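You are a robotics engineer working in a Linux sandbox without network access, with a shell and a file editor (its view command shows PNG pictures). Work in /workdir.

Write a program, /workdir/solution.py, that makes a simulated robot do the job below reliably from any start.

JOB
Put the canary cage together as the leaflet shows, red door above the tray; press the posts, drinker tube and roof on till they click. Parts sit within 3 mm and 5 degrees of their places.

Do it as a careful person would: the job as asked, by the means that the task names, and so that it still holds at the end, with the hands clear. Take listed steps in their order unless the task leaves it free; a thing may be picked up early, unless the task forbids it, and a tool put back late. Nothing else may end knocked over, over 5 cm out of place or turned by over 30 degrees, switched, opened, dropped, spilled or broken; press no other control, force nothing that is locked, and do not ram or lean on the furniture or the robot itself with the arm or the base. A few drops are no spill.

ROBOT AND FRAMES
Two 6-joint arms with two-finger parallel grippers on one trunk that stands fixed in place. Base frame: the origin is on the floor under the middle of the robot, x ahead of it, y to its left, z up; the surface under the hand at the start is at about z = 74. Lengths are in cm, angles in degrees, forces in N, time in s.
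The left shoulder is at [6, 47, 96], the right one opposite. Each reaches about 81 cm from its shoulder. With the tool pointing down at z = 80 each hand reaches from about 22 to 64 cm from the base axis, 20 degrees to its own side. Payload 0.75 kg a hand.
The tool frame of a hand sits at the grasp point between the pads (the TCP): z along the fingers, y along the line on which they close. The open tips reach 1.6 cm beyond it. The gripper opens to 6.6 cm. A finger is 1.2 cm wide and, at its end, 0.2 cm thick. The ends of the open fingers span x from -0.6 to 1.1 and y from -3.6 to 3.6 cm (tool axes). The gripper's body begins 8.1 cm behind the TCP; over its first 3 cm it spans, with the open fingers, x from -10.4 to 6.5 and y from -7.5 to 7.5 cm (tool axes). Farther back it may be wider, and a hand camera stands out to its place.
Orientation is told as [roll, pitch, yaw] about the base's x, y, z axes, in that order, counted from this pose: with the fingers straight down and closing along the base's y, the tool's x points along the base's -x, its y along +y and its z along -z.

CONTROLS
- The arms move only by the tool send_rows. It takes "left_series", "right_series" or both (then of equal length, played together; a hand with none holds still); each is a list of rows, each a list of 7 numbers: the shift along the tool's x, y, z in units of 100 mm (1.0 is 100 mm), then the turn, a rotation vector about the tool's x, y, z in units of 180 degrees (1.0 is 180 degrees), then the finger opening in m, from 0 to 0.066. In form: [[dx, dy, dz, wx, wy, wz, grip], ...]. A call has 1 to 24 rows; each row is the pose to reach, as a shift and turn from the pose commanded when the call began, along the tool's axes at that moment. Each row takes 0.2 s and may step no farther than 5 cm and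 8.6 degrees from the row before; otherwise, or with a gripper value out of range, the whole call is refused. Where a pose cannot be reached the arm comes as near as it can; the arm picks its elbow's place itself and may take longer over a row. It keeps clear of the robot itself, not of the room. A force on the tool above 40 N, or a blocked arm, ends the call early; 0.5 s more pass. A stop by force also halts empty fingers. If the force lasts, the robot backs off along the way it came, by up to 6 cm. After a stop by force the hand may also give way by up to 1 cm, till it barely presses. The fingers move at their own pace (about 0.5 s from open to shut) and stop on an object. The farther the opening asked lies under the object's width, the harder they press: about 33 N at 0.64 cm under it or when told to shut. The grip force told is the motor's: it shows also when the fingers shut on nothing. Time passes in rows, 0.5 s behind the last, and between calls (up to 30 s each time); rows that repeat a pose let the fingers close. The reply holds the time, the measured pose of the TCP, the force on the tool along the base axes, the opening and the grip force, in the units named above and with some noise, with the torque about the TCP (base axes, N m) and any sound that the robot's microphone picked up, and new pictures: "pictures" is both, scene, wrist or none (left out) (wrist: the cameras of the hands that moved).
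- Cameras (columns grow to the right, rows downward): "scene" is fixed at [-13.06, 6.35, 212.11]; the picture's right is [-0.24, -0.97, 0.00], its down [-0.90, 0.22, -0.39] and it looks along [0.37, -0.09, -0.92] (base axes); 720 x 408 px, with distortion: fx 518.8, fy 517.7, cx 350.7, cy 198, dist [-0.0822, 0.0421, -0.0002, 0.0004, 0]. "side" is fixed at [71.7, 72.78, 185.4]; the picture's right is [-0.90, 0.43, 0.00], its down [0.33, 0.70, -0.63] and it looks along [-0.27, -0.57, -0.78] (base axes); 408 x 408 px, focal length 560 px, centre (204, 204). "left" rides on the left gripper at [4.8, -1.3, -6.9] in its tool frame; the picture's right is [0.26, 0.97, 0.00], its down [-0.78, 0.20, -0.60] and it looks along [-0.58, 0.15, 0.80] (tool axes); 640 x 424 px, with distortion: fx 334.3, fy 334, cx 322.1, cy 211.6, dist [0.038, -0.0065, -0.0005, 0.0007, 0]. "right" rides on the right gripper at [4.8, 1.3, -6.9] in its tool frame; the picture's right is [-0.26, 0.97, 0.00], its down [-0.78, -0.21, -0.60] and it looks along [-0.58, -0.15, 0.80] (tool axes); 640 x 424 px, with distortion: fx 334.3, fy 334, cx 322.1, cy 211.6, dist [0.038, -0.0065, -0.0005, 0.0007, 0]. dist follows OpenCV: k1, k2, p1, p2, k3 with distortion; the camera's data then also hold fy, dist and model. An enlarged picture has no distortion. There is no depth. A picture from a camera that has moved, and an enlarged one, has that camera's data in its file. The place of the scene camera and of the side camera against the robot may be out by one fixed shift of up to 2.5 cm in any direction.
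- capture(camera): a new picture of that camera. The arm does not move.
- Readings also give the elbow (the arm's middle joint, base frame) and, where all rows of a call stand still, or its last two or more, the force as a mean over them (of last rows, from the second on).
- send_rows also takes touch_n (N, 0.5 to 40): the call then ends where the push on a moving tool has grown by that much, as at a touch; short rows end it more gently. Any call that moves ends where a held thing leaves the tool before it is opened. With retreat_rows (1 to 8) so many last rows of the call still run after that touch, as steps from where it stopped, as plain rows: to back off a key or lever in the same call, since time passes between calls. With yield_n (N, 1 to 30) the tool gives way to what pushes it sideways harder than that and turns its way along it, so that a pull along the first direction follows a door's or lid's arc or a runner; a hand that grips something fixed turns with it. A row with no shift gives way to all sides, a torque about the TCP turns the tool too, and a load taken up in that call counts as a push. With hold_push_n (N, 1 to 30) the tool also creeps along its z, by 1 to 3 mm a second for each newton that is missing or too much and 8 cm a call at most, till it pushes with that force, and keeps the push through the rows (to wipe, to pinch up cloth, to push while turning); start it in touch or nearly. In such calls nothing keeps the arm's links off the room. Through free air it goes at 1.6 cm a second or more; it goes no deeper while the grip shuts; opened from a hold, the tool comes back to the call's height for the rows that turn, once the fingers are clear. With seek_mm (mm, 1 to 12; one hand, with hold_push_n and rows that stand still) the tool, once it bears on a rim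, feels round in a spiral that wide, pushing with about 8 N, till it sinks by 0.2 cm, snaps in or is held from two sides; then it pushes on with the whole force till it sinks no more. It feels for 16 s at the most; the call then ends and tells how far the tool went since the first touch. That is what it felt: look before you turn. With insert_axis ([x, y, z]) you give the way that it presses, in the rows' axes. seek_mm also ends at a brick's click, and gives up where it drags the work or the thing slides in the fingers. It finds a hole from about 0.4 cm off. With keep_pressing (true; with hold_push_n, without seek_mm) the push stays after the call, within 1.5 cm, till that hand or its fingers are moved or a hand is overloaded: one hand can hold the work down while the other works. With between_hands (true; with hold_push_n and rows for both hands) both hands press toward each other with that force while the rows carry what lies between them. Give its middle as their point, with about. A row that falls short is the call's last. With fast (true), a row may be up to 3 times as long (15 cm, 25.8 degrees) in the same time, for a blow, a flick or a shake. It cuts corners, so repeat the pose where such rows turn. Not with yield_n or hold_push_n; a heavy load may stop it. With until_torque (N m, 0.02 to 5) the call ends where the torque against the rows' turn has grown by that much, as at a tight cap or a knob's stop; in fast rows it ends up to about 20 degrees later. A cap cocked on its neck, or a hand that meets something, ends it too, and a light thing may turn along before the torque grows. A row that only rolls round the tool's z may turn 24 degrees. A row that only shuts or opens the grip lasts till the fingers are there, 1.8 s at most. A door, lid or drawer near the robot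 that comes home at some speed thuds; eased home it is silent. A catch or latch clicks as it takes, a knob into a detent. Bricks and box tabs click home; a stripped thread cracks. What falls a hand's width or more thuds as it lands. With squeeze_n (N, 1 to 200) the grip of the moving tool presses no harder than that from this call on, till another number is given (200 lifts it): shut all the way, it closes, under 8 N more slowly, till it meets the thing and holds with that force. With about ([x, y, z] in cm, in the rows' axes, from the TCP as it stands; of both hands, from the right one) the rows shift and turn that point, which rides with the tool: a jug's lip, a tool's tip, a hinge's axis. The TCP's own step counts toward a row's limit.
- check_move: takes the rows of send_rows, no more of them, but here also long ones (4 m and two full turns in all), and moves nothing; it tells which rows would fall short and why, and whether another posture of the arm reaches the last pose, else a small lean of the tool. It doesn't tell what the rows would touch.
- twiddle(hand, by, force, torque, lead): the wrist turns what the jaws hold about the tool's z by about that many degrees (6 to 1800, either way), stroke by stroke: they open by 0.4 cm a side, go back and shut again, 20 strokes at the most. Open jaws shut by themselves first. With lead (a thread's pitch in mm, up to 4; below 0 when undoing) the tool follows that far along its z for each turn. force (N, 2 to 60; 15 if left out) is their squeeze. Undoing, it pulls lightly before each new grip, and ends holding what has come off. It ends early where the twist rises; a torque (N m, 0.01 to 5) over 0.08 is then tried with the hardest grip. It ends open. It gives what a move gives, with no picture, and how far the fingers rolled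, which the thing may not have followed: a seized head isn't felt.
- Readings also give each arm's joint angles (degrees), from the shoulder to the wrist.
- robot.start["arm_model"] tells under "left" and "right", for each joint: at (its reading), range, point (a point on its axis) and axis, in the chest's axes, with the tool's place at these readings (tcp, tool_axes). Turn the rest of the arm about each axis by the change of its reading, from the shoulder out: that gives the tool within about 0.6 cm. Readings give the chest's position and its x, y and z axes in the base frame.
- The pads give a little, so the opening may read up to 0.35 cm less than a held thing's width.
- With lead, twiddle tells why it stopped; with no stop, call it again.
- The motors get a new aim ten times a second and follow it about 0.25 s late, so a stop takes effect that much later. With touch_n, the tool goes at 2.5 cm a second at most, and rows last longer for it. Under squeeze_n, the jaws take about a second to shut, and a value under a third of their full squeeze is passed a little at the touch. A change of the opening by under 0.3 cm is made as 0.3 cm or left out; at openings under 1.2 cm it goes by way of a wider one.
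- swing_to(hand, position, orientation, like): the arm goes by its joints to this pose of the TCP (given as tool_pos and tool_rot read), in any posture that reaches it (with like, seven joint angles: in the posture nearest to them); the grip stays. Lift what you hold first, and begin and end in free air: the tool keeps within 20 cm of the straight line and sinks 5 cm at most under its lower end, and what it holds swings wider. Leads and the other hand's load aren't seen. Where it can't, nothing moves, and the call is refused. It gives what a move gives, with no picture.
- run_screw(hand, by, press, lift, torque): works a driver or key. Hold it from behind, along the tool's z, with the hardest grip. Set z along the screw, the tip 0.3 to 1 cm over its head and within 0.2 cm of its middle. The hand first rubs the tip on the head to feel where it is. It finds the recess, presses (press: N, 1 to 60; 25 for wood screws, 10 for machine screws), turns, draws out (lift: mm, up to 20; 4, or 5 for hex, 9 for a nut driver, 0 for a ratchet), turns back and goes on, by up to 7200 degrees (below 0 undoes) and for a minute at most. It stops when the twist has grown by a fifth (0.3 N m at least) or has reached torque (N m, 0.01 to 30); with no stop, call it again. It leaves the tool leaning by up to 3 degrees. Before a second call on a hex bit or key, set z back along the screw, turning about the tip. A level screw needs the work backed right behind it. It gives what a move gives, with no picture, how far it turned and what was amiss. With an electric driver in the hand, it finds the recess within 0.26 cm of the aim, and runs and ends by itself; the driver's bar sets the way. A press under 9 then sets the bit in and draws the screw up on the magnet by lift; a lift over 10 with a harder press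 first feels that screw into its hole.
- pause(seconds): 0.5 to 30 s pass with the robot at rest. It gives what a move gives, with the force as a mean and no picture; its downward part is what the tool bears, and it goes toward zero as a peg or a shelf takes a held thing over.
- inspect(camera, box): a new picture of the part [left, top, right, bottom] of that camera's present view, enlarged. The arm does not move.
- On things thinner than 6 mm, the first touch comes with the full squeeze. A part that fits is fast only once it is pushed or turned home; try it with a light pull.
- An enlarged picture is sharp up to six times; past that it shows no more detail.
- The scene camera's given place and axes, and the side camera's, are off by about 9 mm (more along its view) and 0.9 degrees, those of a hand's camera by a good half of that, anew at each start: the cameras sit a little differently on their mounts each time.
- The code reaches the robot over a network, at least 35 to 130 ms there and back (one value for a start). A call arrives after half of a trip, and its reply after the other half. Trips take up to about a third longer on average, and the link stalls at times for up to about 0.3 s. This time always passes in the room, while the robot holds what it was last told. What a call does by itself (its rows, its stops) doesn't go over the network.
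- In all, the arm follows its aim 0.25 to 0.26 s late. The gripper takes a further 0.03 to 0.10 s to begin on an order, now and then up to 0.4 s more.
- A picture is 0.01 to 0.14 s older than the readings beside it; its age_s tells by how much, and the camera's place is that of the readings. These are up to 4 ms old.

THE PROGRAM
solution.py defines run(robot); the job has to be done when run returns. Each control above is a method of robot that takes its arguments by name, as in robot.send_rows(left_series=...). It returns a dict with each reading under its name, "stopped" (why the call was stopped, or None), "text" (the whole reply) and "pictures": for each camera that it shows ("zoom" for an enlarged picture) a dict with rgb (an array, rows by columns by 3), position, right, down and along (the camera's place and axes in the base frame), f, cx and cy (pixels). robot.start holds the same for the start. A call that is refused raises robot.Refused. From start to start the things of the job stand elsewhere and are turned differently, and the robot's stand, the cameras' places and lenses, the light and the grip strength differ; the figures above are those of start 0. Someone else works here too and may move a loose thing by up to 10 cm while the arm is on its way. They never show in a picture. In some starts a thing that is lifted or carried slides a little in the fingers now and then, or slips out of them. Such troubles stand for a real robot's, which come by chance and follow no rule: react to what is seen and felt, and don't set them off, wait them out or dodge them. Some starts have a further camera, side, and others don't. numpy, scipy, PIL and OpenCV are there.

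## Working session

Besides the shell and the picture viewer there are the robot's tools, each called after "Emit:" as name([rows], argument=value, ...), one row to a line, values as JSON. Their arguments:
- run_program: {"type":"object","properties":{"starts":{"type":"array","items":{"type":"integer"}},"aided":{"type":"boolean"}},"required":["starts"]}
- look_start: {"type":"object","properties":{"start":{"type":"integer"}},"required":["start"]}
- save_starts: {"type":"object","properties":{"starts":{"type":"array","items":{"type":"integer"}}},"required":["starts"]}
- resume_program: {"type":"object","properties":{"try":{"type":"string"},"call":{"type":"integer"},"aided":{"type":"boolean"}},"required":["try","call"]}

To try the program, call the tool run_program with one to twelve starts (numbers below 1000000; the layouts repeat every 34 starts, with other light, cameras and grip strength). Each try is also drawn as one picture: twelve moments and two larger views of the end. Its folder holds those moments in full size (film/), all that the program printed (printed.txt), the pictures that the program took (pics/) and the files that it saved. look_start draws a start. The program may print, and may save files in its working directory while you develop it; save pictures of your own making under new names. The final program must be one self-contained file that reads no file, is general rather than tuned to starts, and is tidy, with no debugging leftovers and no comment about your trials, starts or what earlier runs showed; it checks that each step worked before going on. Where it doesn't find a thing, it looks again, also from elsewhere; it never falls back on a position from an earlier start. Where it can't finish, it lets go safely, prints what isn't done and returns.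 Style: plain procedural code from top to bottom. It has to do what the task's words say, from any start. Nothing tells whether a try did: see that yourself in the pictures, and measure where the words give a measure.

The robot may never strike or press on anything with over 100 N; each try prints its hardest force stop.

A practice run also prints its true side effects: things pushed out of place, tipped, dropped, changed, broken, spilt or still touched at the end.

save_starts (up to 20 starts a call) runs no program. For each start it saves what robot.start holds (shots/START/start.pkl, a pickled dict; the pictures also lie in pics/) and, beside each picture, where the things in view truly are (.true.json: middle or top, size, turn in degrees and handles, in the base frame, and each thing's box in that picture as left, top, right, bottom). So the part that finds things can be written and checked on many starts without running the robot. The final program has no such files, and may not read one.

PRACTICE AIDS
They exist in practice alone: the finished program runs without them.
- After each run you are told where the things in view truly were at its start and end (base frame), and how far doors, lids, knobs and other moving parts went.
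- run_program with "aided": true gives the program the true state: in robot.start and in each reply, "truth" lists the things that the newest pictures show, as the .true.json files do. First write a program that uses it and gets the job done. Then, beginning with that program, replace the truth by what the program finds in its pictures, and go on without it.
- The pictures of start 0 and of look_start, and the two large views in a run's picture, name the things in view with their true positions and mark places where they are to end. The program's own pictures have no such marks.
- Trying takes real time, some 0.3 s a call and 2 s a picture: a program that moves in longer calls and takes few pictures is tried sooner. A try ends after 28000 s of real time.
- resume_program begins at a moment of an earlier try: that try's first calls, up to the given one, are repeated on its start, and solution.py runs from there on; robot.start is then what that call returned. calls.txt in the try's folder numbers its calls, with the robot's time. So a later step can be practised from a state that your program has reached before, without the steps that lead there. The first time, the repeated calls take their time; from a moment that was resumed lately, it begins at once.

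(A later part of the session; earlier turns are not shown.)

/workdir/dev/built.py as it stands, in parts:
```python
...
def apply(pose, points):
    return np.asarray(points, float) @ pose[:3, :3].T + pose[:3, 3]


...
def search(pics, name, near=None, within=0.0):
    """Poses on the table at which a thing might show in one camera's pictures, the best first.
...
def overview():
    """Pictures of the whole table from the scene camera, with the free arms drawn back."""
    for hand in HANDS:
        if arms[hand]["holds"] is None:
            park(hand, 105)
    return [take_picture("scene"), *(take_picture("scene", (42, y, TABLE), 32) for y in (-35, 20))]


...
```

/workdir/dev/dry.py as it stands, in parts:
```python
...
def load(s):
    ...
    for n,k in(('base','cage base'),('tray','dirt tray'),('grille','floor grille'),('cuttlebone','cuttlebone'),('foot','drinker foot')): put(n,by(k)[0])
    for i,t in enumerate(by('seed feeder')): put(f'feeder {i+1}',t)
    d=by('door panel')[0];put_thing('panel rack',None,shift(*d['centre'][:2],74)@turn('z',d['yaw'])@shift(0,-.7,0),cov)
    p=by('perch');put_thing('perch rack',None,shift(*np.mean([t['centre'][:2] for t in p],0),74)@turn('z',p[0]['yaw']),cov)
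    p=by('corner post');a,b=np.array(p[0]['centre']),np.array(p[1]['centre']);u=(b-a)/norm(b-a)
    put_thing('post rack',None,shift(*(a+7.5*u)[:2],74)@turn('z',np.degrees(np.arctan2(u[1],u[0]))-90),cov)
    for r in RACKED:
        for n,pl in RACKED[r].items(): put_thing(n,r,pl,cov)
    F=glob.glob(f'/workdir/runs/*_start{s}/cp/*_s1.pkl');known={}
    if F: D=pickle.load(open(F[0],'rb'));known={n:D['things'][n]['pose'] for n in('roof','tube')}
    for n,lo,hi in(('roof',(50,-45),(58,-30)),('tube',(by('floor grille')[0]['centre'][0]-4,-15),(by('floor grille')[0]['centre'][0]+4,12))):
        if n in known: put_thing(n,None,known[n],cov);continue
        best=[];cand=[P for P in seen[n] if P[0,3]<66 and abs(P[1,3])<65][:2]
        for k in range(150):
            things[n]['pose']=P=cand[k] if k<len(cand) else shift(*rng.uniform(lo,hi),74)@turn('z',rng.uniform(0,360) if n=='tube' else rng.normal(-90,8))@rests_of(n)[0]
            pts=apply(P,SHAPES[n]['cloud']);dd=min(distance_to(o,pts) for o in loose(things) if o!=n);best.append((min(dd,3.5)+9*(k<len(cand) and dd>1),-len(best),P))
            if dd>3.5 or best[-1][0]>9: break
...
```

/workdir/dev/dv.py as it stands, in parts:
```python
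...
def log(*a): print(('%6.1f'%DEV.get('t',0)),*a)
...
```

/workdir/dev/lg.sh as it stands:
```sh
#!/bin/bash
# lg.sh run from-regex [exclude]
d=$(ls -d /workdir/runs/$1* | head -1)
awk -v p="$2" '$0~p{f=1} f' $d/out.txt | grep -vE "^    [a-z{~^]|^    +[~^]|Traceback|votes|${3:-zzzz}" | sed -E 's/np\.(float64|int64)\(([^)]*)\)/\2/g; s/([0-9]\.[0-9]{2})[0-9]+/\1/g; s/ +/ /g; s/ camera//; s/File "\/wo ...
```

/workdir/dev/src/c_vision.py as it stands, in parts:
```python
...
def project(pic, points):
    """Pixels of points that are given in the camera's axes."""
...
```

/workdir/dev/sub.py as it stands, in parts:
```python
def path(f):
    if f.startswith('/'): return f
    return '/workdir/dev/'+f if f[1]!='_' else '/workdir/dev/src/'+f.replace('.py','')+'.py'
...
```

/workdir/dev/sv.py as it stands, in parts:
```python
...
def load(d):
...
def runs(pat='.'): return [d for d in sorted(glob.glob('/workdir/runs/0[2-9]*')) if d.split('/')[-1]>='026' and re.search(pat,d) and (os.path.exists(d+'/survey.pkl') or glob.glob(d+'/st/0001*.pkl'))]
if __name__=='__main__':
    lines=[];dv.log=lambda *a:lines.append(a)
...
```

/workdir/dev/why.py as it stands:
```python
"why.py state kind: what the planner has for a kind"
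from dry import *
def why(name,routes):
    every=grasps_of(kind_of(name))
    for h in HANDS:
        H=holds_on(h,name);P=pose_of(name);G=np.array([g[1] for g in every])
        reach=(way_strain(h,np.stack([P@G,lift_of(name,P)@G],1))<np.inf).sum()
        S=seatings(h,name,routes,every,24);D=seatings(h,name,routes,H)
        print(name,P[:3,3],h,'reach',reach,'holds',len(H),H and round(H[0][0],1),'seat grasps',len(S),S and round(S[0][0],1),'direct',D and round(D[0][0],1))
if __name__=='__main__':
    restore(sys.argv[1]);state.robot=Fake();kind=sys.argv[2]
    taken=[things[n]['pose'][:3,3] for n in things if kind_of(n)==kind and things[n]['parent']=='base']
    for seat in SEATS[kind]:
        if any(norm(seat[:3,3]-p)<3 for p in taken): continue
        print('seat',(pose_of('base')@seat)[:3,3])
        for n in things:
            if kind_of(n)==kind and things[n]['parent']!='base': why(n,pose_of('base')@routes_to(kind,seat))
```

View /workdir/dev/o.png

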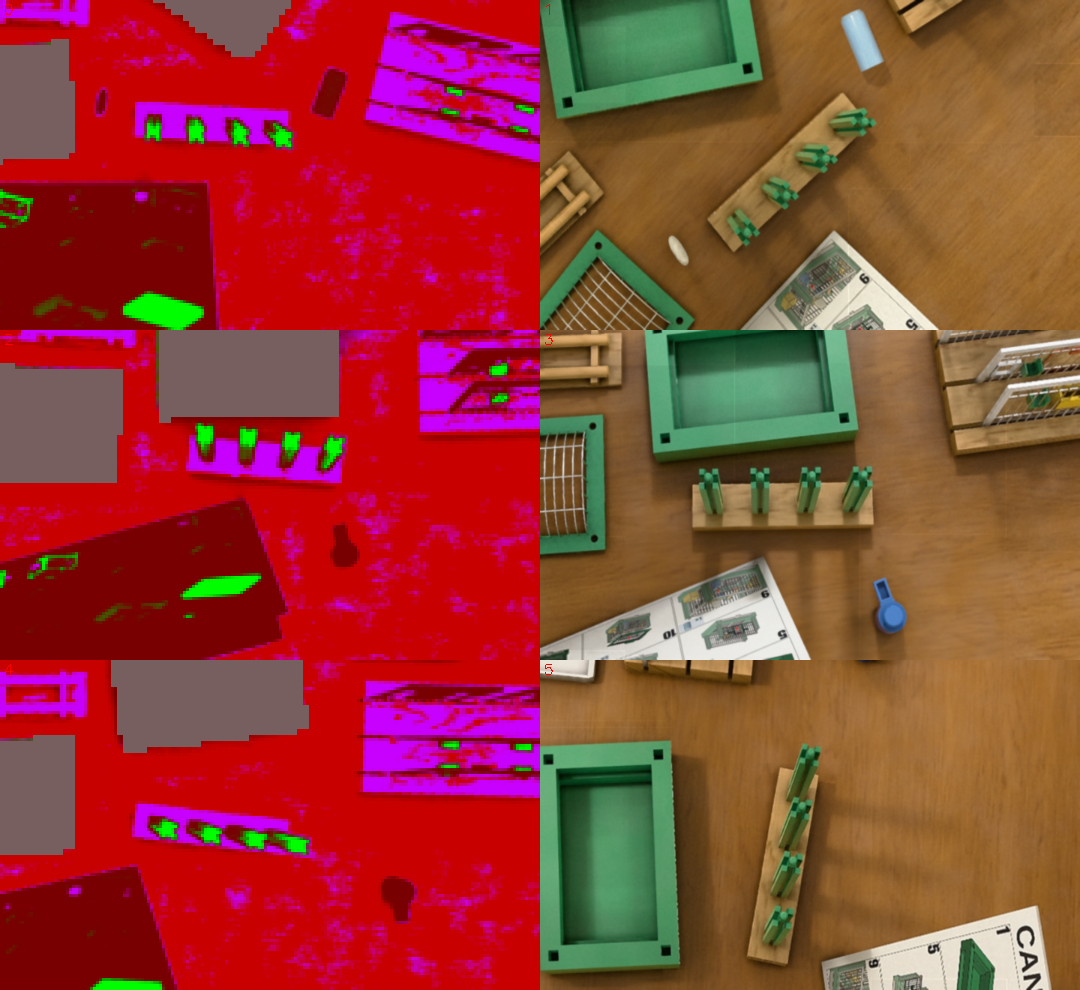

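```bash
cd /workdir/dev; cat sub.py; cat > t.py <<'E'
from sv import *
for d in runs():
    n=d.split('/')[-1]
    if not os.path.exists(f'sv/{n}.pkl') or n in('027_start0','027_start1','027_start4'): continue
    D=pickle.load(open(f'sv/{n}.pkl','rb'));load(d);pics=overview()
    eye=D['things']['scene camera']['pose'];out=n
    for name,pt in (('tube',(0,0,3)),('foot',(0,0,2)),('tray',(0,1,.2))):
        p=apply(D['things'][name]['pose'],pt)
        if '22' in n and name=='tube': p=np.array([24,5.5,75.4])
        px=project(pics[0],apply(inv(eye),p)).round().astype(int)
        c=pics[0]['rgb'][px[1]-1:px[1]+2,px[0]-1:px[0]+2].mean((0,1));L=np.log(c+6);out+=' %s %s r%.2f b%.2f'%(name,c.round().astype(int),L[0]-L[1],L[2]-L[1])
    print(out)
E
python t.py
```

```text
def path(f):
    if f.startswith('/'): return f
    return '/workdir/dev/'+f if f[1]!='_' else '/workdir/dev/src/'+f.replace('.py','')+'.py'
def sub(f,a,b):
    f=path(f);s=open(f).read(); assert a in s,(f,a[:60]); open(f,'w').write(s.replace(a,b,1))
def redef(f,name,new):
    "replaces a top-level function"
    import re
    f=path(f);s=open(f).read();m=re.search(r'^def '+name+r'\(.*?(?=\n\n\n|\Z)',s,re.S|re.M);assert m,name
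    s=s[:m.start()]+new.strip('\n')+s[m.end():];open(f,'w').write(s.rstrip('\n')+'\n')
026_start0 tube [139 167 195] r-0.18 b0.15 foot [ 38  78 124] r-0.64 b0.44 tray [190 186 183] r0.02 b-0.02
026_start1 tube [123 150 174] r-0.19 b0.15 foot [ 38  76 120] r-0.62 b0.43 tray [180 177 172] r0.02 b-0.03
026_start2 tube [123 145 168] r-0.16 b0.14 foot [ 43  81 126] r-0.57 b0.42 tray [176 169 163] r0.04 b-0.04
026_start4 tube [182 201 216] r-0.09 b0.07 foot [ 65 105 149] r-0.45 b0.34 tray [254 242 220] r0.05 b-0.10
026_start5 tube [163 199 224] r-0.19 b0.11 foot [ 57 108 161] r-0.59 b0.38 tray [222 220 208] r0.01 b-0.06
026_start6 tube [156 193 224] r-0.20 b0.15 foot [ 55 104 165] r-0.59 b0.44 tray [208 213 214] r-0.02 b0.01
027_start13 tube [144 171 187] r-0.17 b0.09 foot [ 56  94 135] r-0.48 b0.34 tray [198 195 177] r0.01 b-0.09
027_start15 tube [145 170 186] r-0.15 b0.08 foot [ 55  92 133] r-0.47 b0.35 tray [212 207 192] r0.02 b-0.08
027_start18 tube [140 162 186] r-0.14 b0.13 foot [ 44  76 119] r-0.50 b0.42 tray [207 198 190] r0.04 b-0.04
027_start22 tube [96 70 50] r0.30 b-0.31 foot [ 59 105 163] r-0.53 b0.42 tray [227 226 226] r0.00 b0.00
027_start25 tube [146 175 204] r-0.18 b0.15 foot [ 48  88 136] r-0.55 b0.42 tray [214 210 206] r0.02 b-0.02
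027_start27 tube [112 137 156] r-0.19 b0.12 foot [ 41  83 130] r-0.63 b0.43 tray [173 168 162] r0.03 b-0.04
028_start100 tube [130 152 171] r-0.15 b0.11 foot [ 28  62 101] r-0.68 b0.46 tray [197 186 177] r0.06 b-0.05
028_start101 tube [128 160 193] r-0.22 b0.18 foot [ 39  84 135] r-0.69 b0.45 tray [181 184 185] r-0.01 b0.01
028_start103 tube [112 127 146] r-0.12 b0.13 foot [31 61 95] r-0.59 b0.42 tray [168 154 147] r0.08 b-0.05
028_start104 tube [114 144 176] r-0.22 b0.20 foot [ 37  81 133] r-0.70 b0.46 tray [162 169 171] r-0.04 b0.01
028_start105 tube [138 165 182] r-0.17 b0.09 foot [ 48  90 134] r-0.58 b0.38 tray [200 196 180] r0.02 b-0.08
028_start106 tube [151 176 192] r-0.14 b0.09 foot [ 46  86 129] r-0.57 b0.39 tray [220 207 191] r0.06 b-0.08
028_start107 tube [144 162 184] r-0.11 b0.13 foot [ 40  75 120] r-0.57 b0.45 tray [193 177 170] r0.08 b-0.04
028_start108 tube [139 161 184] r-0.14 b0.13 foot [ 48  85 131] r-0.51 b0.42 tray [200 189 181] r0.06 b-0.04
028_start109 tube [124 144 162] r-0.14 b0.12 foot [ 31  63 103] r-0.62 b0.45 tray [175 166 158] r0.05 b-0.05
028_start110 tube [131 156 183] r-0.17 b0.16 foot [ 33  70 116] r-0.66 b0.47 tray [193 186 183] r0.03 b-0.02
028_start111 tube [160 186 208] r-0.15 b0.11 foot [ 58 100 148] r-0.50 b0.37 tray [234 225 215] r0.04 b-0.05
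028_start112 tube [151 183 205] r-0.19 b0.11 foot [ 60 105 152] r-0.52 b0.35 tray [219 218 207] r0.00 b-0.05
```

```bash
cd /workdir/dev; cat > low.py <<'E'
"low.py runs-regex: sights with a low share"
import sys,re,glob,collections,numpy as np
C=collections.defaultdict(list);L=[]
for d in sorted(glob.glob('/workdir/runs/*')):
    if not re.search(sys.argv[1],d): continue
    try: lines=open(d+'/out.txt').read().split('\n')
    except: continue
    k=0;bad=False
    for l in lines:
        if 'trouble' in l: bad=True
        if 'checkpoint s' in l: bad=False
        m=re.match(r'\s*([\d.]+)\s+sight (\w+) camera (.*): share ([\d.]+)',l)
        if m:
            k+=1
            if bad: continue
            n=m[3].rstrip(' 1234');C[n].append(float(m[4]))
            if float(m[4])<.45: L.append((n,d.split('/')[-1],m[1],m[2],m[4],k))
if __name__=='__main__':
    for n,v in C.items(): print(n,len(v),'low',sum(x<.45 for x in v),np.percentile(v,[5,20,50]).round(2))
    if len(sys.argv)>2:
        import cv2
        S=[x for x in L if re.search(sys.argv[2],x[0])];S=S[::max(1,-(-len(S)//20))];ims=[]
        for n,r,t,c,s,k in S:
            im=cv2.imread(f'/workdir/runs/{r}/ov/{k:03d}.jpg');im=cv2.copyMakeBorder(im,0,424-im.shape[0],0,0,0);w=im.shape[1];im=im[:,w//2-270:w//2+270].copy();cv2.putText(im,f'{r} {t} {s}',(3,26),0,.9,(0,0,255),2);ims.append(im)
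        while len(ims)%5: ims.append(0*ims[0])
        cv2.imwrite('o.png',cv2.resize(np.vstack([np.hstack(ims[r:r+5]) for r in range(0,len(ims),5)]),None,fx=.6,fy=.6,interpolation=cv2.INTER_AREA))
E
python low.py '02[67]_' base
```

```text
base 1017 low 57 [0.43 0.55 0.68]
roof 250 low 5 [0.5  0.75 0.81]
post rack 18 low 0 [0.67 0.72 0.78]
tray 182 low 23 [0.21 0.57 0.68]
panel rack 18 low 0 [0.53 0.56 0.62]
grille 123 low 0 [0.65 0.7  0.77]
feeder 477 low 22 [0.49 0.73 0.79]
foot 273 low 26 [0.3  0.59 0.66]
perch rack 18 low 1 [0.59 0.7  0.73]
tube 248 low 8 [0.61 0.78 0.84]
cuttlebone 197 low 3 [0.53 0.63 0.78]
post 217 low 11 [0.44 0.68 0.82]
clip panel 48 low 1 [0.51 0.57 0.62]
door panel 45 low 3 [0.43 0.49 0.53]
end panel 119 low 12 [0.38 0.53 0.62]
perch 87 low 0 [0.66 0.75 0.84]
```

View /workdir/dev/o.png

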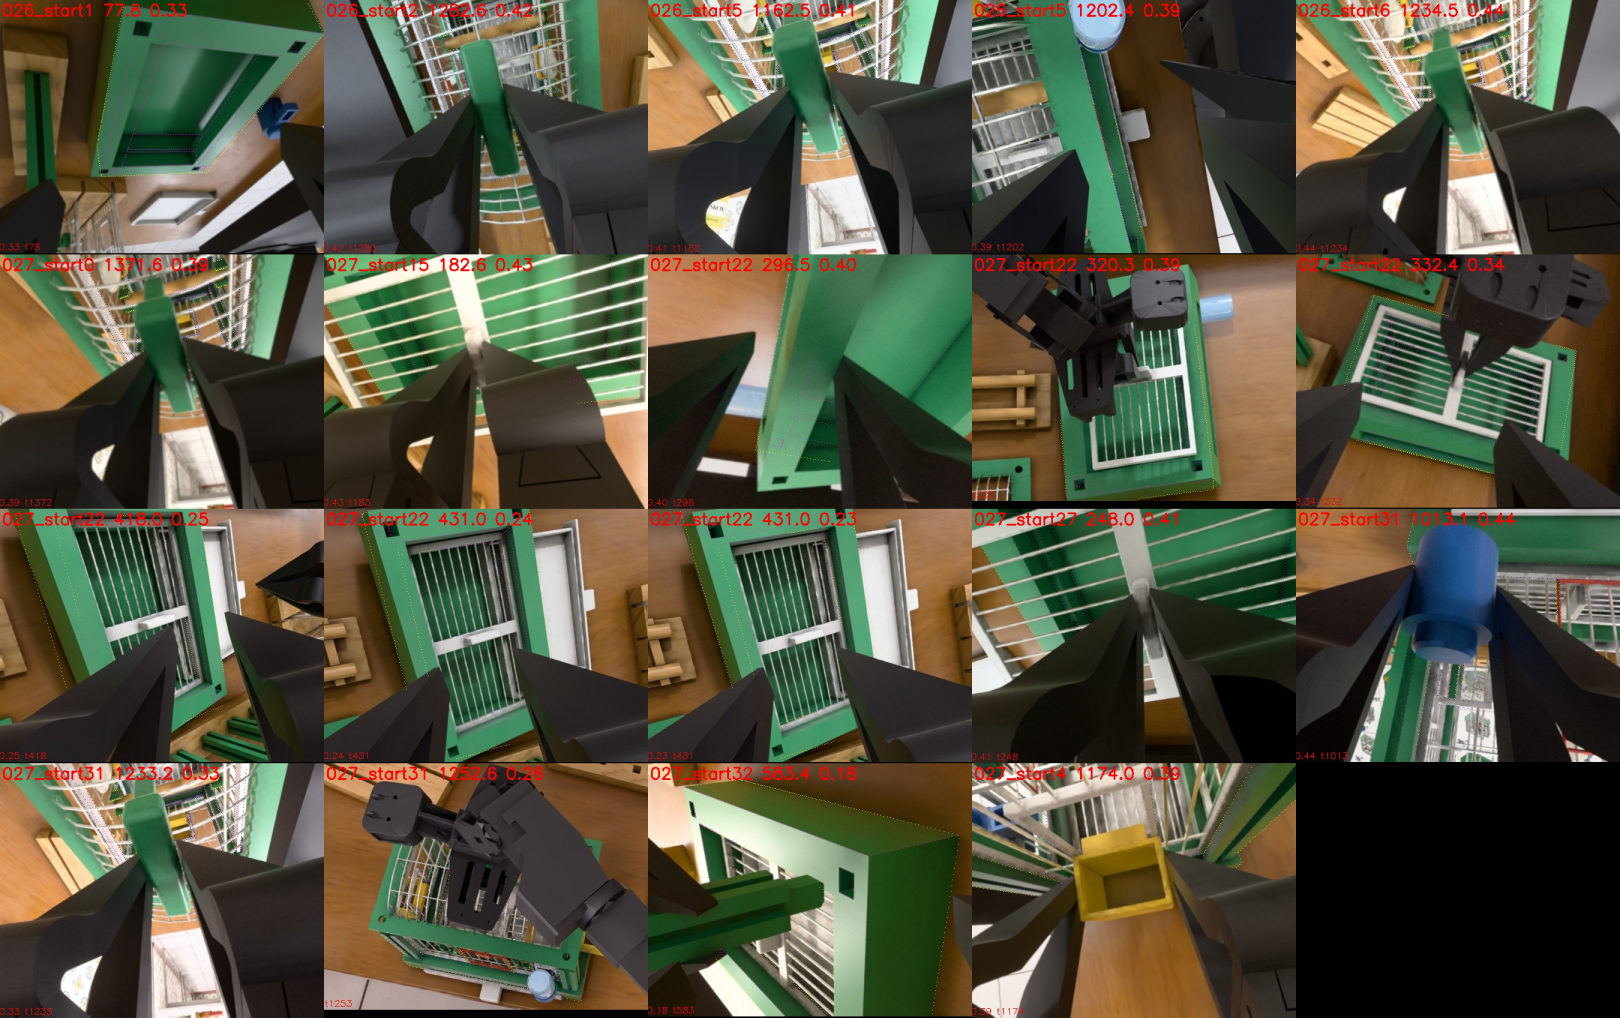

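```bash
cd /workdir/dev; python low.py '02[67]_' 'roof|feeder|tube|cuttle|post|panel|perch' >/dev/null
```

```text
(no output)
```

View /workdir/dev/o.png

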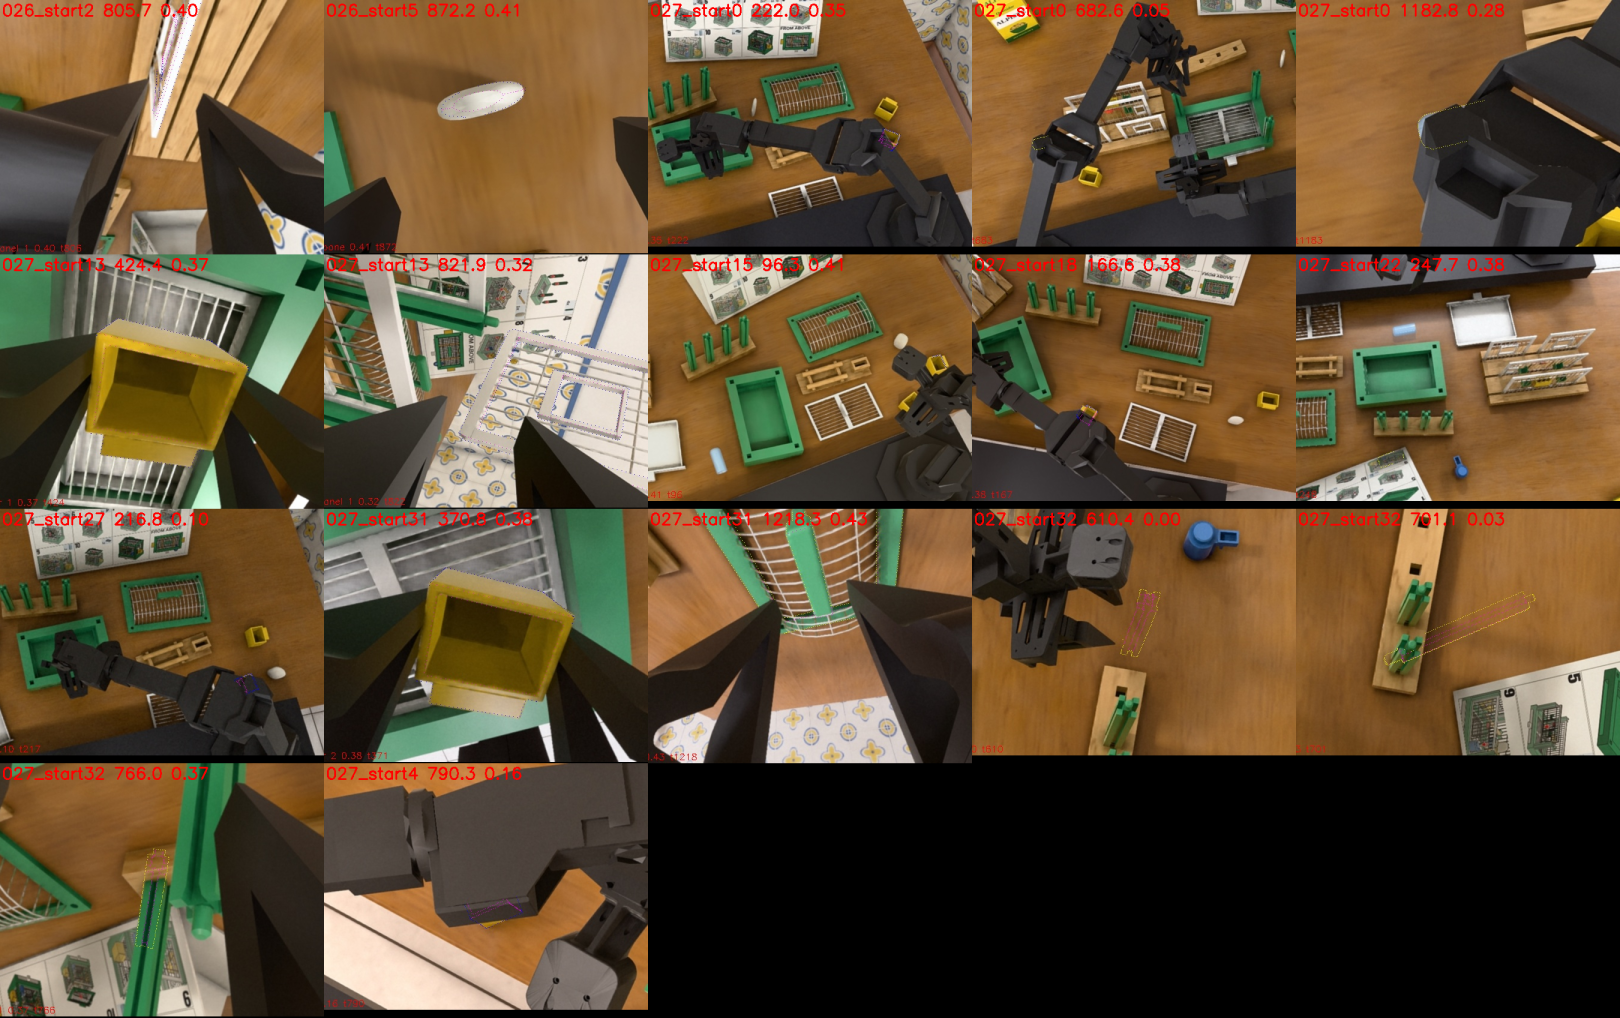

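```bash
cd /workdir/dev; grep -n "def feeder_shape" -A10 src/b_shapes.py; grep -n "def foot_shape" -A8 src/b_shapes.py; W=150 ./lg.sh 027_start30 "STEP 1" "sight|settle|votes|wider|errors|lead" | head -24;  python why.py $(ls ../runs/027_start30/cp/*trouble.pkl | head -1) tray; sed -n 1,86p src/d_arm.py
```

```text
95:def feeder_shape():
96-    hook = taper([(z, (-1.6, 1.6), (inner, 2)) for z, inner in ((3.7, 1.7), (3.2, 1.7), (2.9, 1.85))], YELLOW)
97-    return make_shape([box((-2.2, 2.2), (-2, 1.2), (0, 0.3), YELLOW), box((-2.2, 2.2), (-2, -1.75), (0, 4), YELLOW),
98-                       box((-2.2, 2.2), (0.95, 1.2), (0, 4), YELLOW), *mirrored([box((1.95, 2.2), (-2, 1.2), (0, 4), YELLOW)]),
99-                       box((-1.6, 1.6), (1.2, 2), (3.7, 4), YELLOW), hook], 0.15)
100-
101-
102-def roof_shape():
103-    rim = mirrored([box((9.2, 11.2), (-7.2, 7.2), (0, 0.6), GREEN)]) + mirrored([box((-11.2, 11.2), (5.4, 7.2), (0, 0.6), GREEN)], 1)
104-    dome = taper([(z, (-9.3, 9.3), (-half, half)) for z, half in ((0.6, 5.6), (2, 4.9), (3.2, 3.3), (3.9, 0.8))], WHITE)
105-    return make_shape([*rim, box((-3.12, 3.12), (-0.63, 0.63), (5.62, 6.86), GREEN),
87:def foot_shape():
88-    hook = taper([(z, (-0.7, 0.7), (inner, 2.4)) for z, inner in ((2.4, 2.1), (1.9, 2.1), (1.6, 2.25))], BLUE)
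89-    trough = [box((-0.7, 0.7), (1.6, 3.8), (2.4, 2.65), BLUE), box((-0.7, 0.7), (1.6, 1.84), (2.4, 3.4), BLUE),
90-              box((-0.7, 0.7), (3.56, 3.8), (2.4, 3.4), BLUE), *mirrored([box((0.46, 0.7), (1.6, 3.8), (2.4, 3.4), BLUE)])]
91-    return make_shape([rod([(0, 1.5), (3.4, 1.5)], BLUE, sides=24), rod([(3.4, 1.05), (4.05, 1.05), (4.2, 0.9)], BLUE, sides=20),
92-                       box((-0.8, 0.8), (1, 1.6), (0, 3.4), BLUE), hook, *trough], 0.12)
93-
94-
95-def feeder_shape():
 80.7 STEP 1 tray site
 80.7 tray site cost 7.26
 80.7 tray site [42. 3. 74.] -90.00 cage site [34. -2. 74.] -90.0
 80.7 plan foot {'cost': 4.88, 'hand': 'left', 'hold': 1.7, 'stop': array([52.7, 50.9, 74. ]), 'new hold': 0.2}
 115.3 measure foot doubt 0.24 {'foot': [True]}
 120.3 grip left foot width 2.83 of 3.00 off [-0.07 -0.11 -0.07 0.08 -0.06 0.01]
 121.4 plan foot {'cost': 3.22, 'hand': 'left', 'hold': 0.0, 'stop': array([52.7, 50.9, 74. ]), 'new hold': 0.2}
 134.1 plan tube {'cost': 5.65, 'hand': 'left', 'hold': 0.9, 'stop': array([42.7, 48.5, 75.4]), 'new hold': 0.6}
 144.9 measure tube doubt 0.12 {'tube': [True]}
 149.0 grip left tube width 2.62 of 2.78 off [ 0.09 -0.01 -0.05 -0.23 0.05 -0.18]
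 150.2 plan tube {'cost': 4.79, 'hand': 'left', 'hold': 0.0, 'stop': array([42.7, 48.5, 75.4]), 'new hold': 0.6}
 169.8 plan base {'cost': 0.35, 'hand': 'left', 'hold': 0.3, 'route': 0}
 182.8 measure base doubt 0.14 {'base': []}
 185.3 grip left base width 2.16 of 2.20 off [ 0.02 0.06 -0.01 -0. 0.05 -0.08]
 186.5 plan base {'cost': 0.0, 'hand': 'left', 'hold': 0.0, 'route': 0}
 192.8 == checkpoint s2 cpu 85
 192.8 STEP 2 grille
 192.8 plan grille {'cost': 0.45, 'hand': 'left', 'hold': 0.5, 'route': 3}
 198.9 measure grille doubt 0.13 {'grille': []}
 201.4 grip left grille width 0.48 of 0.56 off [-0.08 -0.04 0.07 0.29 -0.09 -0.05]
 202.6 plan grille {'cost': 0.0, 'hand': 'left', 'hold': 0.0, 'route': 3}
 202.6 == checkpoint held grille cpu 86
 207.1 measure grille doubt 0.08 {'grille': [], 'base': []}
 223.5 measure grille doubt 0.09 {'grille': [True, True, True], 'base': [False, True, True]}
seat [38.94  3.76 74.34]
tray [26.31 33.37 73.99] left reach 91 holds 12 2.7 seat grasps 0 [] direct []
tray [26.31 33.37 73.99] right reach 0 holds 0 [] seat grasps 0 [] direct []


# ---------------------------------------------------------------- the arms

SHOULDER = {"left": np.array([6, 47, 96.0]), "right": np.array([6, -47, 96.0])}
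DECK, DECK_EDGE = 83.2, 17.6
DECK_SHAPE = join([box((-20, DECK_EDGE), (-62, 62), (DECK - 2.5, DECK), BLACK)])
LOWEST = np.array([-170, -98, 24, -168, 12, -168])
HIGHEST = np.array([170, 66, 172, 168, 120, 168])
LIMB = join([box((-3, 3), (-3, 3), (0, 33), BLACK)])
LIMB["cloud"] = surface_points(LIMB["solids"], 2.0)
FINGER = [(1.6, 0.6, 0.22), (-2.5, 1.8, 1.5), (-5, 2.95, 2.15), (-5.8, 2.95, 2.15), (-7.7, 2.3, 2.15)]
BODY = [box((-2.4, 2.7), (-7.5, 7.5), (-10.3, -7.7), BLACK), box((2.7, 6.6), (-2.5, 2.5), (-9.7, -7.1), BLACK),
        box((-11.8, -2.4), (-2.3, 2.3), (-14.3, -9.4), BLACK), box((-3.3, 3.3), (-3.3, 3.3), (-23, -10.3), BLACK)]
BERTH = np.array([0, 0, 0.1, 0.1, 0.3, 0.3, 0.3, 0.3])


@lru_cache(maxsize=None)
def hand_shape(width):
    """The hand in its tool's axes: two finger tips, two finger roots, and the body."""
    fingers = [taper([(z, (0.14 - half, 0.14 + half), (s * width / 2, s * (width / 2 + thick))) for z, half, thick in levels], BLACK)
               for levels in (FINGER[:2], FINGER[1:]) for s in (-1, 1)]
    shape = join(fingers + BODY)
    shape["cloud"] = surface_points(shape["solids"], 2.0)
    shape["fine"] = np.vstack([shape["cloud"], surface_points(fingers[:2], 0.7)])
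    return shape


def link_poses(hand, q):
    """Poses of the six links; each joint turns about the z or y axis of its link."""
    waist = shift(*SHOULDER[hand]) @ turn("z", q[0])
    upper = waist @ turn("y", q[1])
    elbow = upper @ shift(6, 0, 30) @ turn("y", q[2])
    fore = elbow @ shift(z=30) @ turn("z", q[3])
    wrist = fore @ turn("y", q[4])
    return np.array([waist, upper, elbow, fore, wrist, wrist @ turn("z", q[5]) @ shift(z=20)])


def tool_at(hand, q):
    return link_poses(hand, q)[5]


def joint_twists(links):
    """The motion (a twist at the base frame's origin) that each joint gives per degree."""
    axes = links[np.arange(6), :3, [2, 1, 1, 2, 1, 2]]
    return np.vstack([np.cross(links[:, :3, 3], axes).T, axes.T]) * np.radians(1)


def solve_joints(hand, pose):
    """Joint angles for one or many poses of the tool, with the elbow up and the wrist bent down; NaN out of reach."""
    x, y, z = np.moveaxis(pose[..., :3, 3] - 20 * pose[..., :3, 2] - SHOULDER[hand], -1, 0)
    upper, kink, reach = np.hypot(30, 6), np.arctan2(6, 30), np.sqrt(x * x + y * y + z * z)
    reach = np.where((reach > 5) & (reach < upper + 30), reach, np.nan)
    lean = np.arctan2(np.hypot(x, y), z) - np.arccos((upper ** 2 + reach ** 2 - 900) / (2 * upper * reach))
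    bend, waist = np.arccos((reach ** 2 - upper ** 2 - 900) / (60 * upper)), np.arctan2(y, x)
    c, s, cw, sw = (f(angle)[..., None] for angle in (lean + bend, waist) for f in (np.cos, np.sin))
    ahead = cw * pose[..., 0, :3] + sw * pose[..., 1, :3]
    across, side, along = c * ahead - s * pose[..., 2, :3], cw * pose[..., 1, :3] - sw * pose[..., 0, :3], s * ahead + c * pose[..., 2, :3]
    return np.degrees(np.stack([waist, lean - kink, bend + kink, np.arctan2(side[..., 2], across[..., 2]),
                                np.arccos(np.clip(along[..., 2], -1, 1)), np.arctan2(along[..., 1], -along[..., 0])], -1))


def strain(hand, q):
    """How awkward true joint angles are for work: 0 at ease, infinite where the arm can't stand so."""
    read = q - arms[hand]["offset"]
    slack = np.minimum(read - LOWEST, HIGHEST - read)
    cost = np.sum(np.maximum(1 - slack / [10, 10, 22, 20, 18, 20], 0) ** 2 * [1, 2, 4, 2, 3, 2], -1)
    return np.where((slack > 0).all(-1), cost, np.inf)


def joints_for(hand, pose):
    """True joint angles for a true pose of the tool, if the arm can work there."""
    q = solve_joints(hand, pose)
    return q if strain(hand, q) < np.inf else None


def joints_now(hand):
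    arm = arms[hand]
    return arm["read"] + arm["offset"] + arm["flex"]


def arm_bodies(hand, q=None, width=None):
    """The arm's shapes with their poses: hand, forearm, upper arm."""
    links = link_poses(hand, joints_now(hand) if q is None else q)
    width = round(arms[hand]["width"] if width is None else width, 1)
    return [(hand_shape(max(width, 0.0)), links[5]), (LIMB, links[2]), (LIMB, links[1] @ turn("y", 11))]
```

View /workdir/runs/027_start30/film/11_*.png

```text
The path /workdir/runs/027_start30/film/11_*.png does not exist. Please provide a valid path.
```

```bash
cd /workdir/dev; wc -l src/*; cat src/a_geom.py
```

```text
   229 src/a_geom.py
   145 src/b_shapes.py
   203 src/c_vision.py
    86 src/d_arm.py
   123 src/e_belief.py
   266 src/f_motion.py
   210 src/g_look.py
   237 src/h_survey.py
   303 src/i_plan.py
   152 src/j_hands.py
   112 src/k_sites.py
   263 src/l_seat.py
   157 src/m_run.py
  2486 total
import itertools
from functools import lru_cache
from types import SimpleNamespace

import cv2
import numpy as np
from numpy.linalg import inv, norm
from scipy.spatial import ConvexHull, cKDTree
from scipy.spatial.transform import Rotation

cv2.setNumThreads(1)

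TABLE = 74.0
HANDS = ("left", "right")
OTHER = {"left": "right", "right": "left"}

state = SimpleNamespace()
arms = {}
things = {}


class Trouble(Exception):
    """A step could not be done this way."""


class Astray(Trouble):
    """A thing, which is named, does not show where it should be."""

    def __str__(self):
        return f"the {self.args[0]} is not where it was"


# ---------------------------------------------------------------- poses (cm, degrees)

def frame(rot=None, pos=(0, 0, 0)):
    pose = np.eye(4)
    if rot is not None:
        pose[:3, :3] = rot
    pose[:3, 3] = pos
    return pose


def shift(x=0.0, y=0.0, z=0.0):
    return frame(None, (x, y, z))


def turn(axis, degrees):
    c, s = np.cos(np.radians(degrees)), np.sin(np.radians(degrees))
    i, j = {"x": (1, 2), "y": (2, 0), "z": (0, 1)}[axis]
    pose = np.eye(4)
    pose[i, i], pose[i, j], pose[j, i], pose[j, j] = c, -s, s, c
    return pose


def twist(vector):
    """Pose from a shift (cm) and a rotation vector (radians)."""
    return frame(cv2.Rodrigues(np.array(vector[3:], float))[0], vector[:3])


def untwist(pose):
    return np.r_[pose[:3, 3], Rotation.from_matrix(pose[:3, :3]).as_rotvec()]


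def apply(pose, points):
    return np.asarray(points, float) @ pose[:3, :3].T + pose[:3, 3]


def skew(v):
    return np.array([[0, -v[2], v[1]], [v[2], 0, -v[0]], [-v[1], v[0], 0.0]])


def adjoint(pose):
    """Maps a small motion in the axes of pose to the same motion in its parent's axes."""
    matrix = np.zeros((6, 6))
    matrix[:3, :3] = matrix[3:, 3:] = pose[:3, :3]
    matrix[:3, 3:] = skew(pose[:3, 3]) @ pose[:3, :3]
    return matrix


def gap(a, b):
    """Distance (cm) and angle (degrees) between two poses."""
    cosine = (np.sum(a[:3, :3] * b[:3, :3]) - 1) / 2
    return norm(a[:3, 3] - b[:3, 3]), np.degrees(np.arccos(np.clip(cosine, -1, 1)))


def blend(a, b, part):
    return a @ twist(untwist(inv(a) @ b) * part)


def spread(cm, degrees, axes=np.eye(4)):
    """Covariance of a pose in its own axes, from standard errors along and about the given axes."""
    carry = adjoint(axes)
    return carry @ np.diag(np.r_[np.ones(3) * cm, np.radians(np.ones(3) * degrees)] ** 2) @ carry.T


def yaw_of(pose):
    return np.degrees(np.arctan2(pose[1, 0], pose[0, 0]))


def wrap(degrees, period=360):
    return (degrees + period / 2) % period - period / 2


DOWN = turn("y", 180)


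# ---------------------------------------------------------------- shapes made of convex solids

GREEN, WHITE, YELLOW, BLUE, PALE, WOOD, BLACK, RED, PINE, WIRE = range(10)


def solid(points, colour):
    points = np.array(points, float)
    planes = ConvexHull(points).equations
    alike = np.abs(planes[:, None] - planes).max(2) < 1e-6
    return {"points": points, "planes": planes[~np.tril(alike, -1).any(1)], "colour": colour}


def box(xs, ys, zs, colour):
    return solid(list(itertools.product(xs, ys, zs)), colour)


def taper(levels, colour):
    """Solid through rectangles, each (z, xs, ys)."""
    return solid([(x, y, z) for z, xs, ys in levels for x in xs for y in ys], colour)


def rod(rings, colour, pose=np.eye(4), sides=16, aspect=1.0):
    """Round solid about the z axis of pose, through rings of (z, radius)."""
    angles = np.arange(sides) * 2 * np.pi / sides
    points = [(r * np.cos(a), aspect * r * np.sin(a), z) for z, r in rings for a in angles]
    return solid(apply(pose, points), colour)


def moved(solids, pose):
    return [solid(apply(pose, s["points"]), s["colour"]) for s in solids]


def mirrored(solids, axis=0):
    """The solids and their mirror images along an axis."""
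    return solids + moved(solids, np.diag(np.where(np.arange(4) == axis, -1.0, 1.0)))


def join(solids):
    return {"solids": solids, "planes": np.vstack([s["planes"] for s in solids]),
            "first": np.cumsum([0] + [len(s["planes"]) for s in solids[:-1]]),
            "colours": np.array([s["colour"] for s in solids]), "corners": np.vstack([s["points"] for s in solids])}


def outside(shape, points):
    """How far each point lies outside each solid of the shape (a little less than that off a corner)."""
    return np.maximum.reduceat(shape["planes"][:, :3] @ points.T + shape["planes"][:, 3:], shape["first"])


def edge_points(solids, step):
    """Points along the solids' edges, each with the edge's direction, its two faces' normals and its colour."""
    rows = []
    for s in solids:
        on = np.abs(s["points"] @ s["planes"][:, :3].T + s["planes"][:, 3]) < 1e-6
        a, b = np.nonzero(np.triu(on.T.astype(int) @ on.astype(int), 1) >= 2)
        na, nb = s["planes"][a, :3], s["planes"][b, :3]
        along = np.cross(na, nb)
        along /= norm(along, axis=1)[:, None]
        for k, ends in enumerate(s["points"][both] for both in (on[:, a] & on[:, b]).T):
            p, q = ends[np.argmin(ends @ along[k])], ends[np.argmax(ends @ along[k])]
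            count = int(norm(q - p) / step) + 1
            rest = np.r_[along[k], na[k], nb[k], s["colour"], norm(q - p) / count]
            rows.append(np.c_[p + np.outer(np.arange(0.5, count) / count, q - p), np.tile(rest, (count, 1))])
    return np.vstack(rows)


def surface_points(solids, step=1.0):
    """Corners, and points spread over the edges and faces of solids."""
    points = [s["points"] for s in solids] + [edge_points(solids, step)[:, :3]]
    for s in solids:
        spans = [np.arange(low + step / 2, high, step) for low, high in zip(s["points"].min(0), s["points"].max(0))]
        grid = np.stack(np.meshgrid(*spans), -1).reshape(-1, 3)
        height = grid @ s["planes"][:, :3].T + s["planes"][:, 3]
        on_face = grid - height.max(1)[:, None] * s["planes"][height.argmax(1), :3]
        points.append(on_face[(height.max(1) < 0) & (height.max(1) > -step)])
    points = np.vstack(points)
    return points[np.unique(np.round(points / step * 2), axis=0, return_index=True)[1]]


def make_shape(solids, step=0.25, unseen=()):
    """Joins solids, and lays points along those of their edges that can show in a picture.

    Unseen solids stand for wires and the like: they are in the way of a hand, but not of a look."""
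    shape, rows = join(solids), edge_points(solids, step)
    point, along, na, nb = rows[:, 0:3], rows[:, 3:6], rows[:, 6:9], rows[:, 9:12]
    probes = (np.cross(along, na) - 0.1 * na, np.cross(nb, along) - 0.1 * nb, na + nb)
    alike = shape["colours"][:, None] == rows[:, 12]
    buried = np.sum([((outside(shape, point + 0.01 * probe) < 0) & alike).any(0) for probe in probes], axis=0)
    keep = buried % 2 == 0
    shape.update(point=point[keep], along=along[keep], na=na[keep], nb=nb[keep], colour=rows[keep, 12].astype(int),
                 length=rows[keep, 13], hollow=buried[keep] == 2, cloud=surface_points([*solids, *unseen], 1.5),
                 fine=surface_points([*solids, *unseen], 0.5), whole=join([*solids, *unseen]), unseen=list(unseen))
    return shape


def combine(shape, part, pose):
    """A shape with a part fixed to it at a pose. From now on the part's wires hide what lies behind them."""
    whole = join(shape["solids"] + moved(part["solids"] + part["unseen"], pose))
    for keys, carry in ((("point", "cloud", "fine"), pose), (("along", "na", "nb"), frame(pose[:3, :3]))):
        whole.update({key: np.vstack([shape[key], apply(carry, part[key])]) for key in keys})
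    whole.update({key: np.r_[shape[key], part[key]] for key in ("colour", "length", "hollow")})
    return {**whole, "whole": whole, "unseen": []}


def middle_of(shape):
    return (shape["corners"].min(0) + shape["corners"].max(0)) / 2


def radius_of(shape):
    return norm(shape["corners"] - middle_of(shape), axis=1).max()


def cast(shape, origin, rays):
    """Where (as a multiple of each ray) the rays first meet the shape, and the colour there."""
    height = (shape["planes"][:, :3] @ origin + shape["planes"][:, 3]).astype("f4")
    slope = shape["planes"][:, :3].astype("f4") @ rays.T.astype("f4")
    slope[slope == 0] = 1e-12
    reach = -height[:, None] / slope
    enter = np.maximum.reduceat(np.where(slope < 0, reach, np.float32(0)), shape["first"])
    leave = np.minimum.reduceat(np.where(slope > 0, reach, np.float32(1e6)), shape["first"])
    enter[(enter >= leave) | (enter == 0)] = np.inf
    nearest = enter.argmin(0)
    reach = enter[nearest, np.arange(len(rays))]
    return reach, np.where(np.isfinite(reach), shape["colours"][nearest], -1)
```

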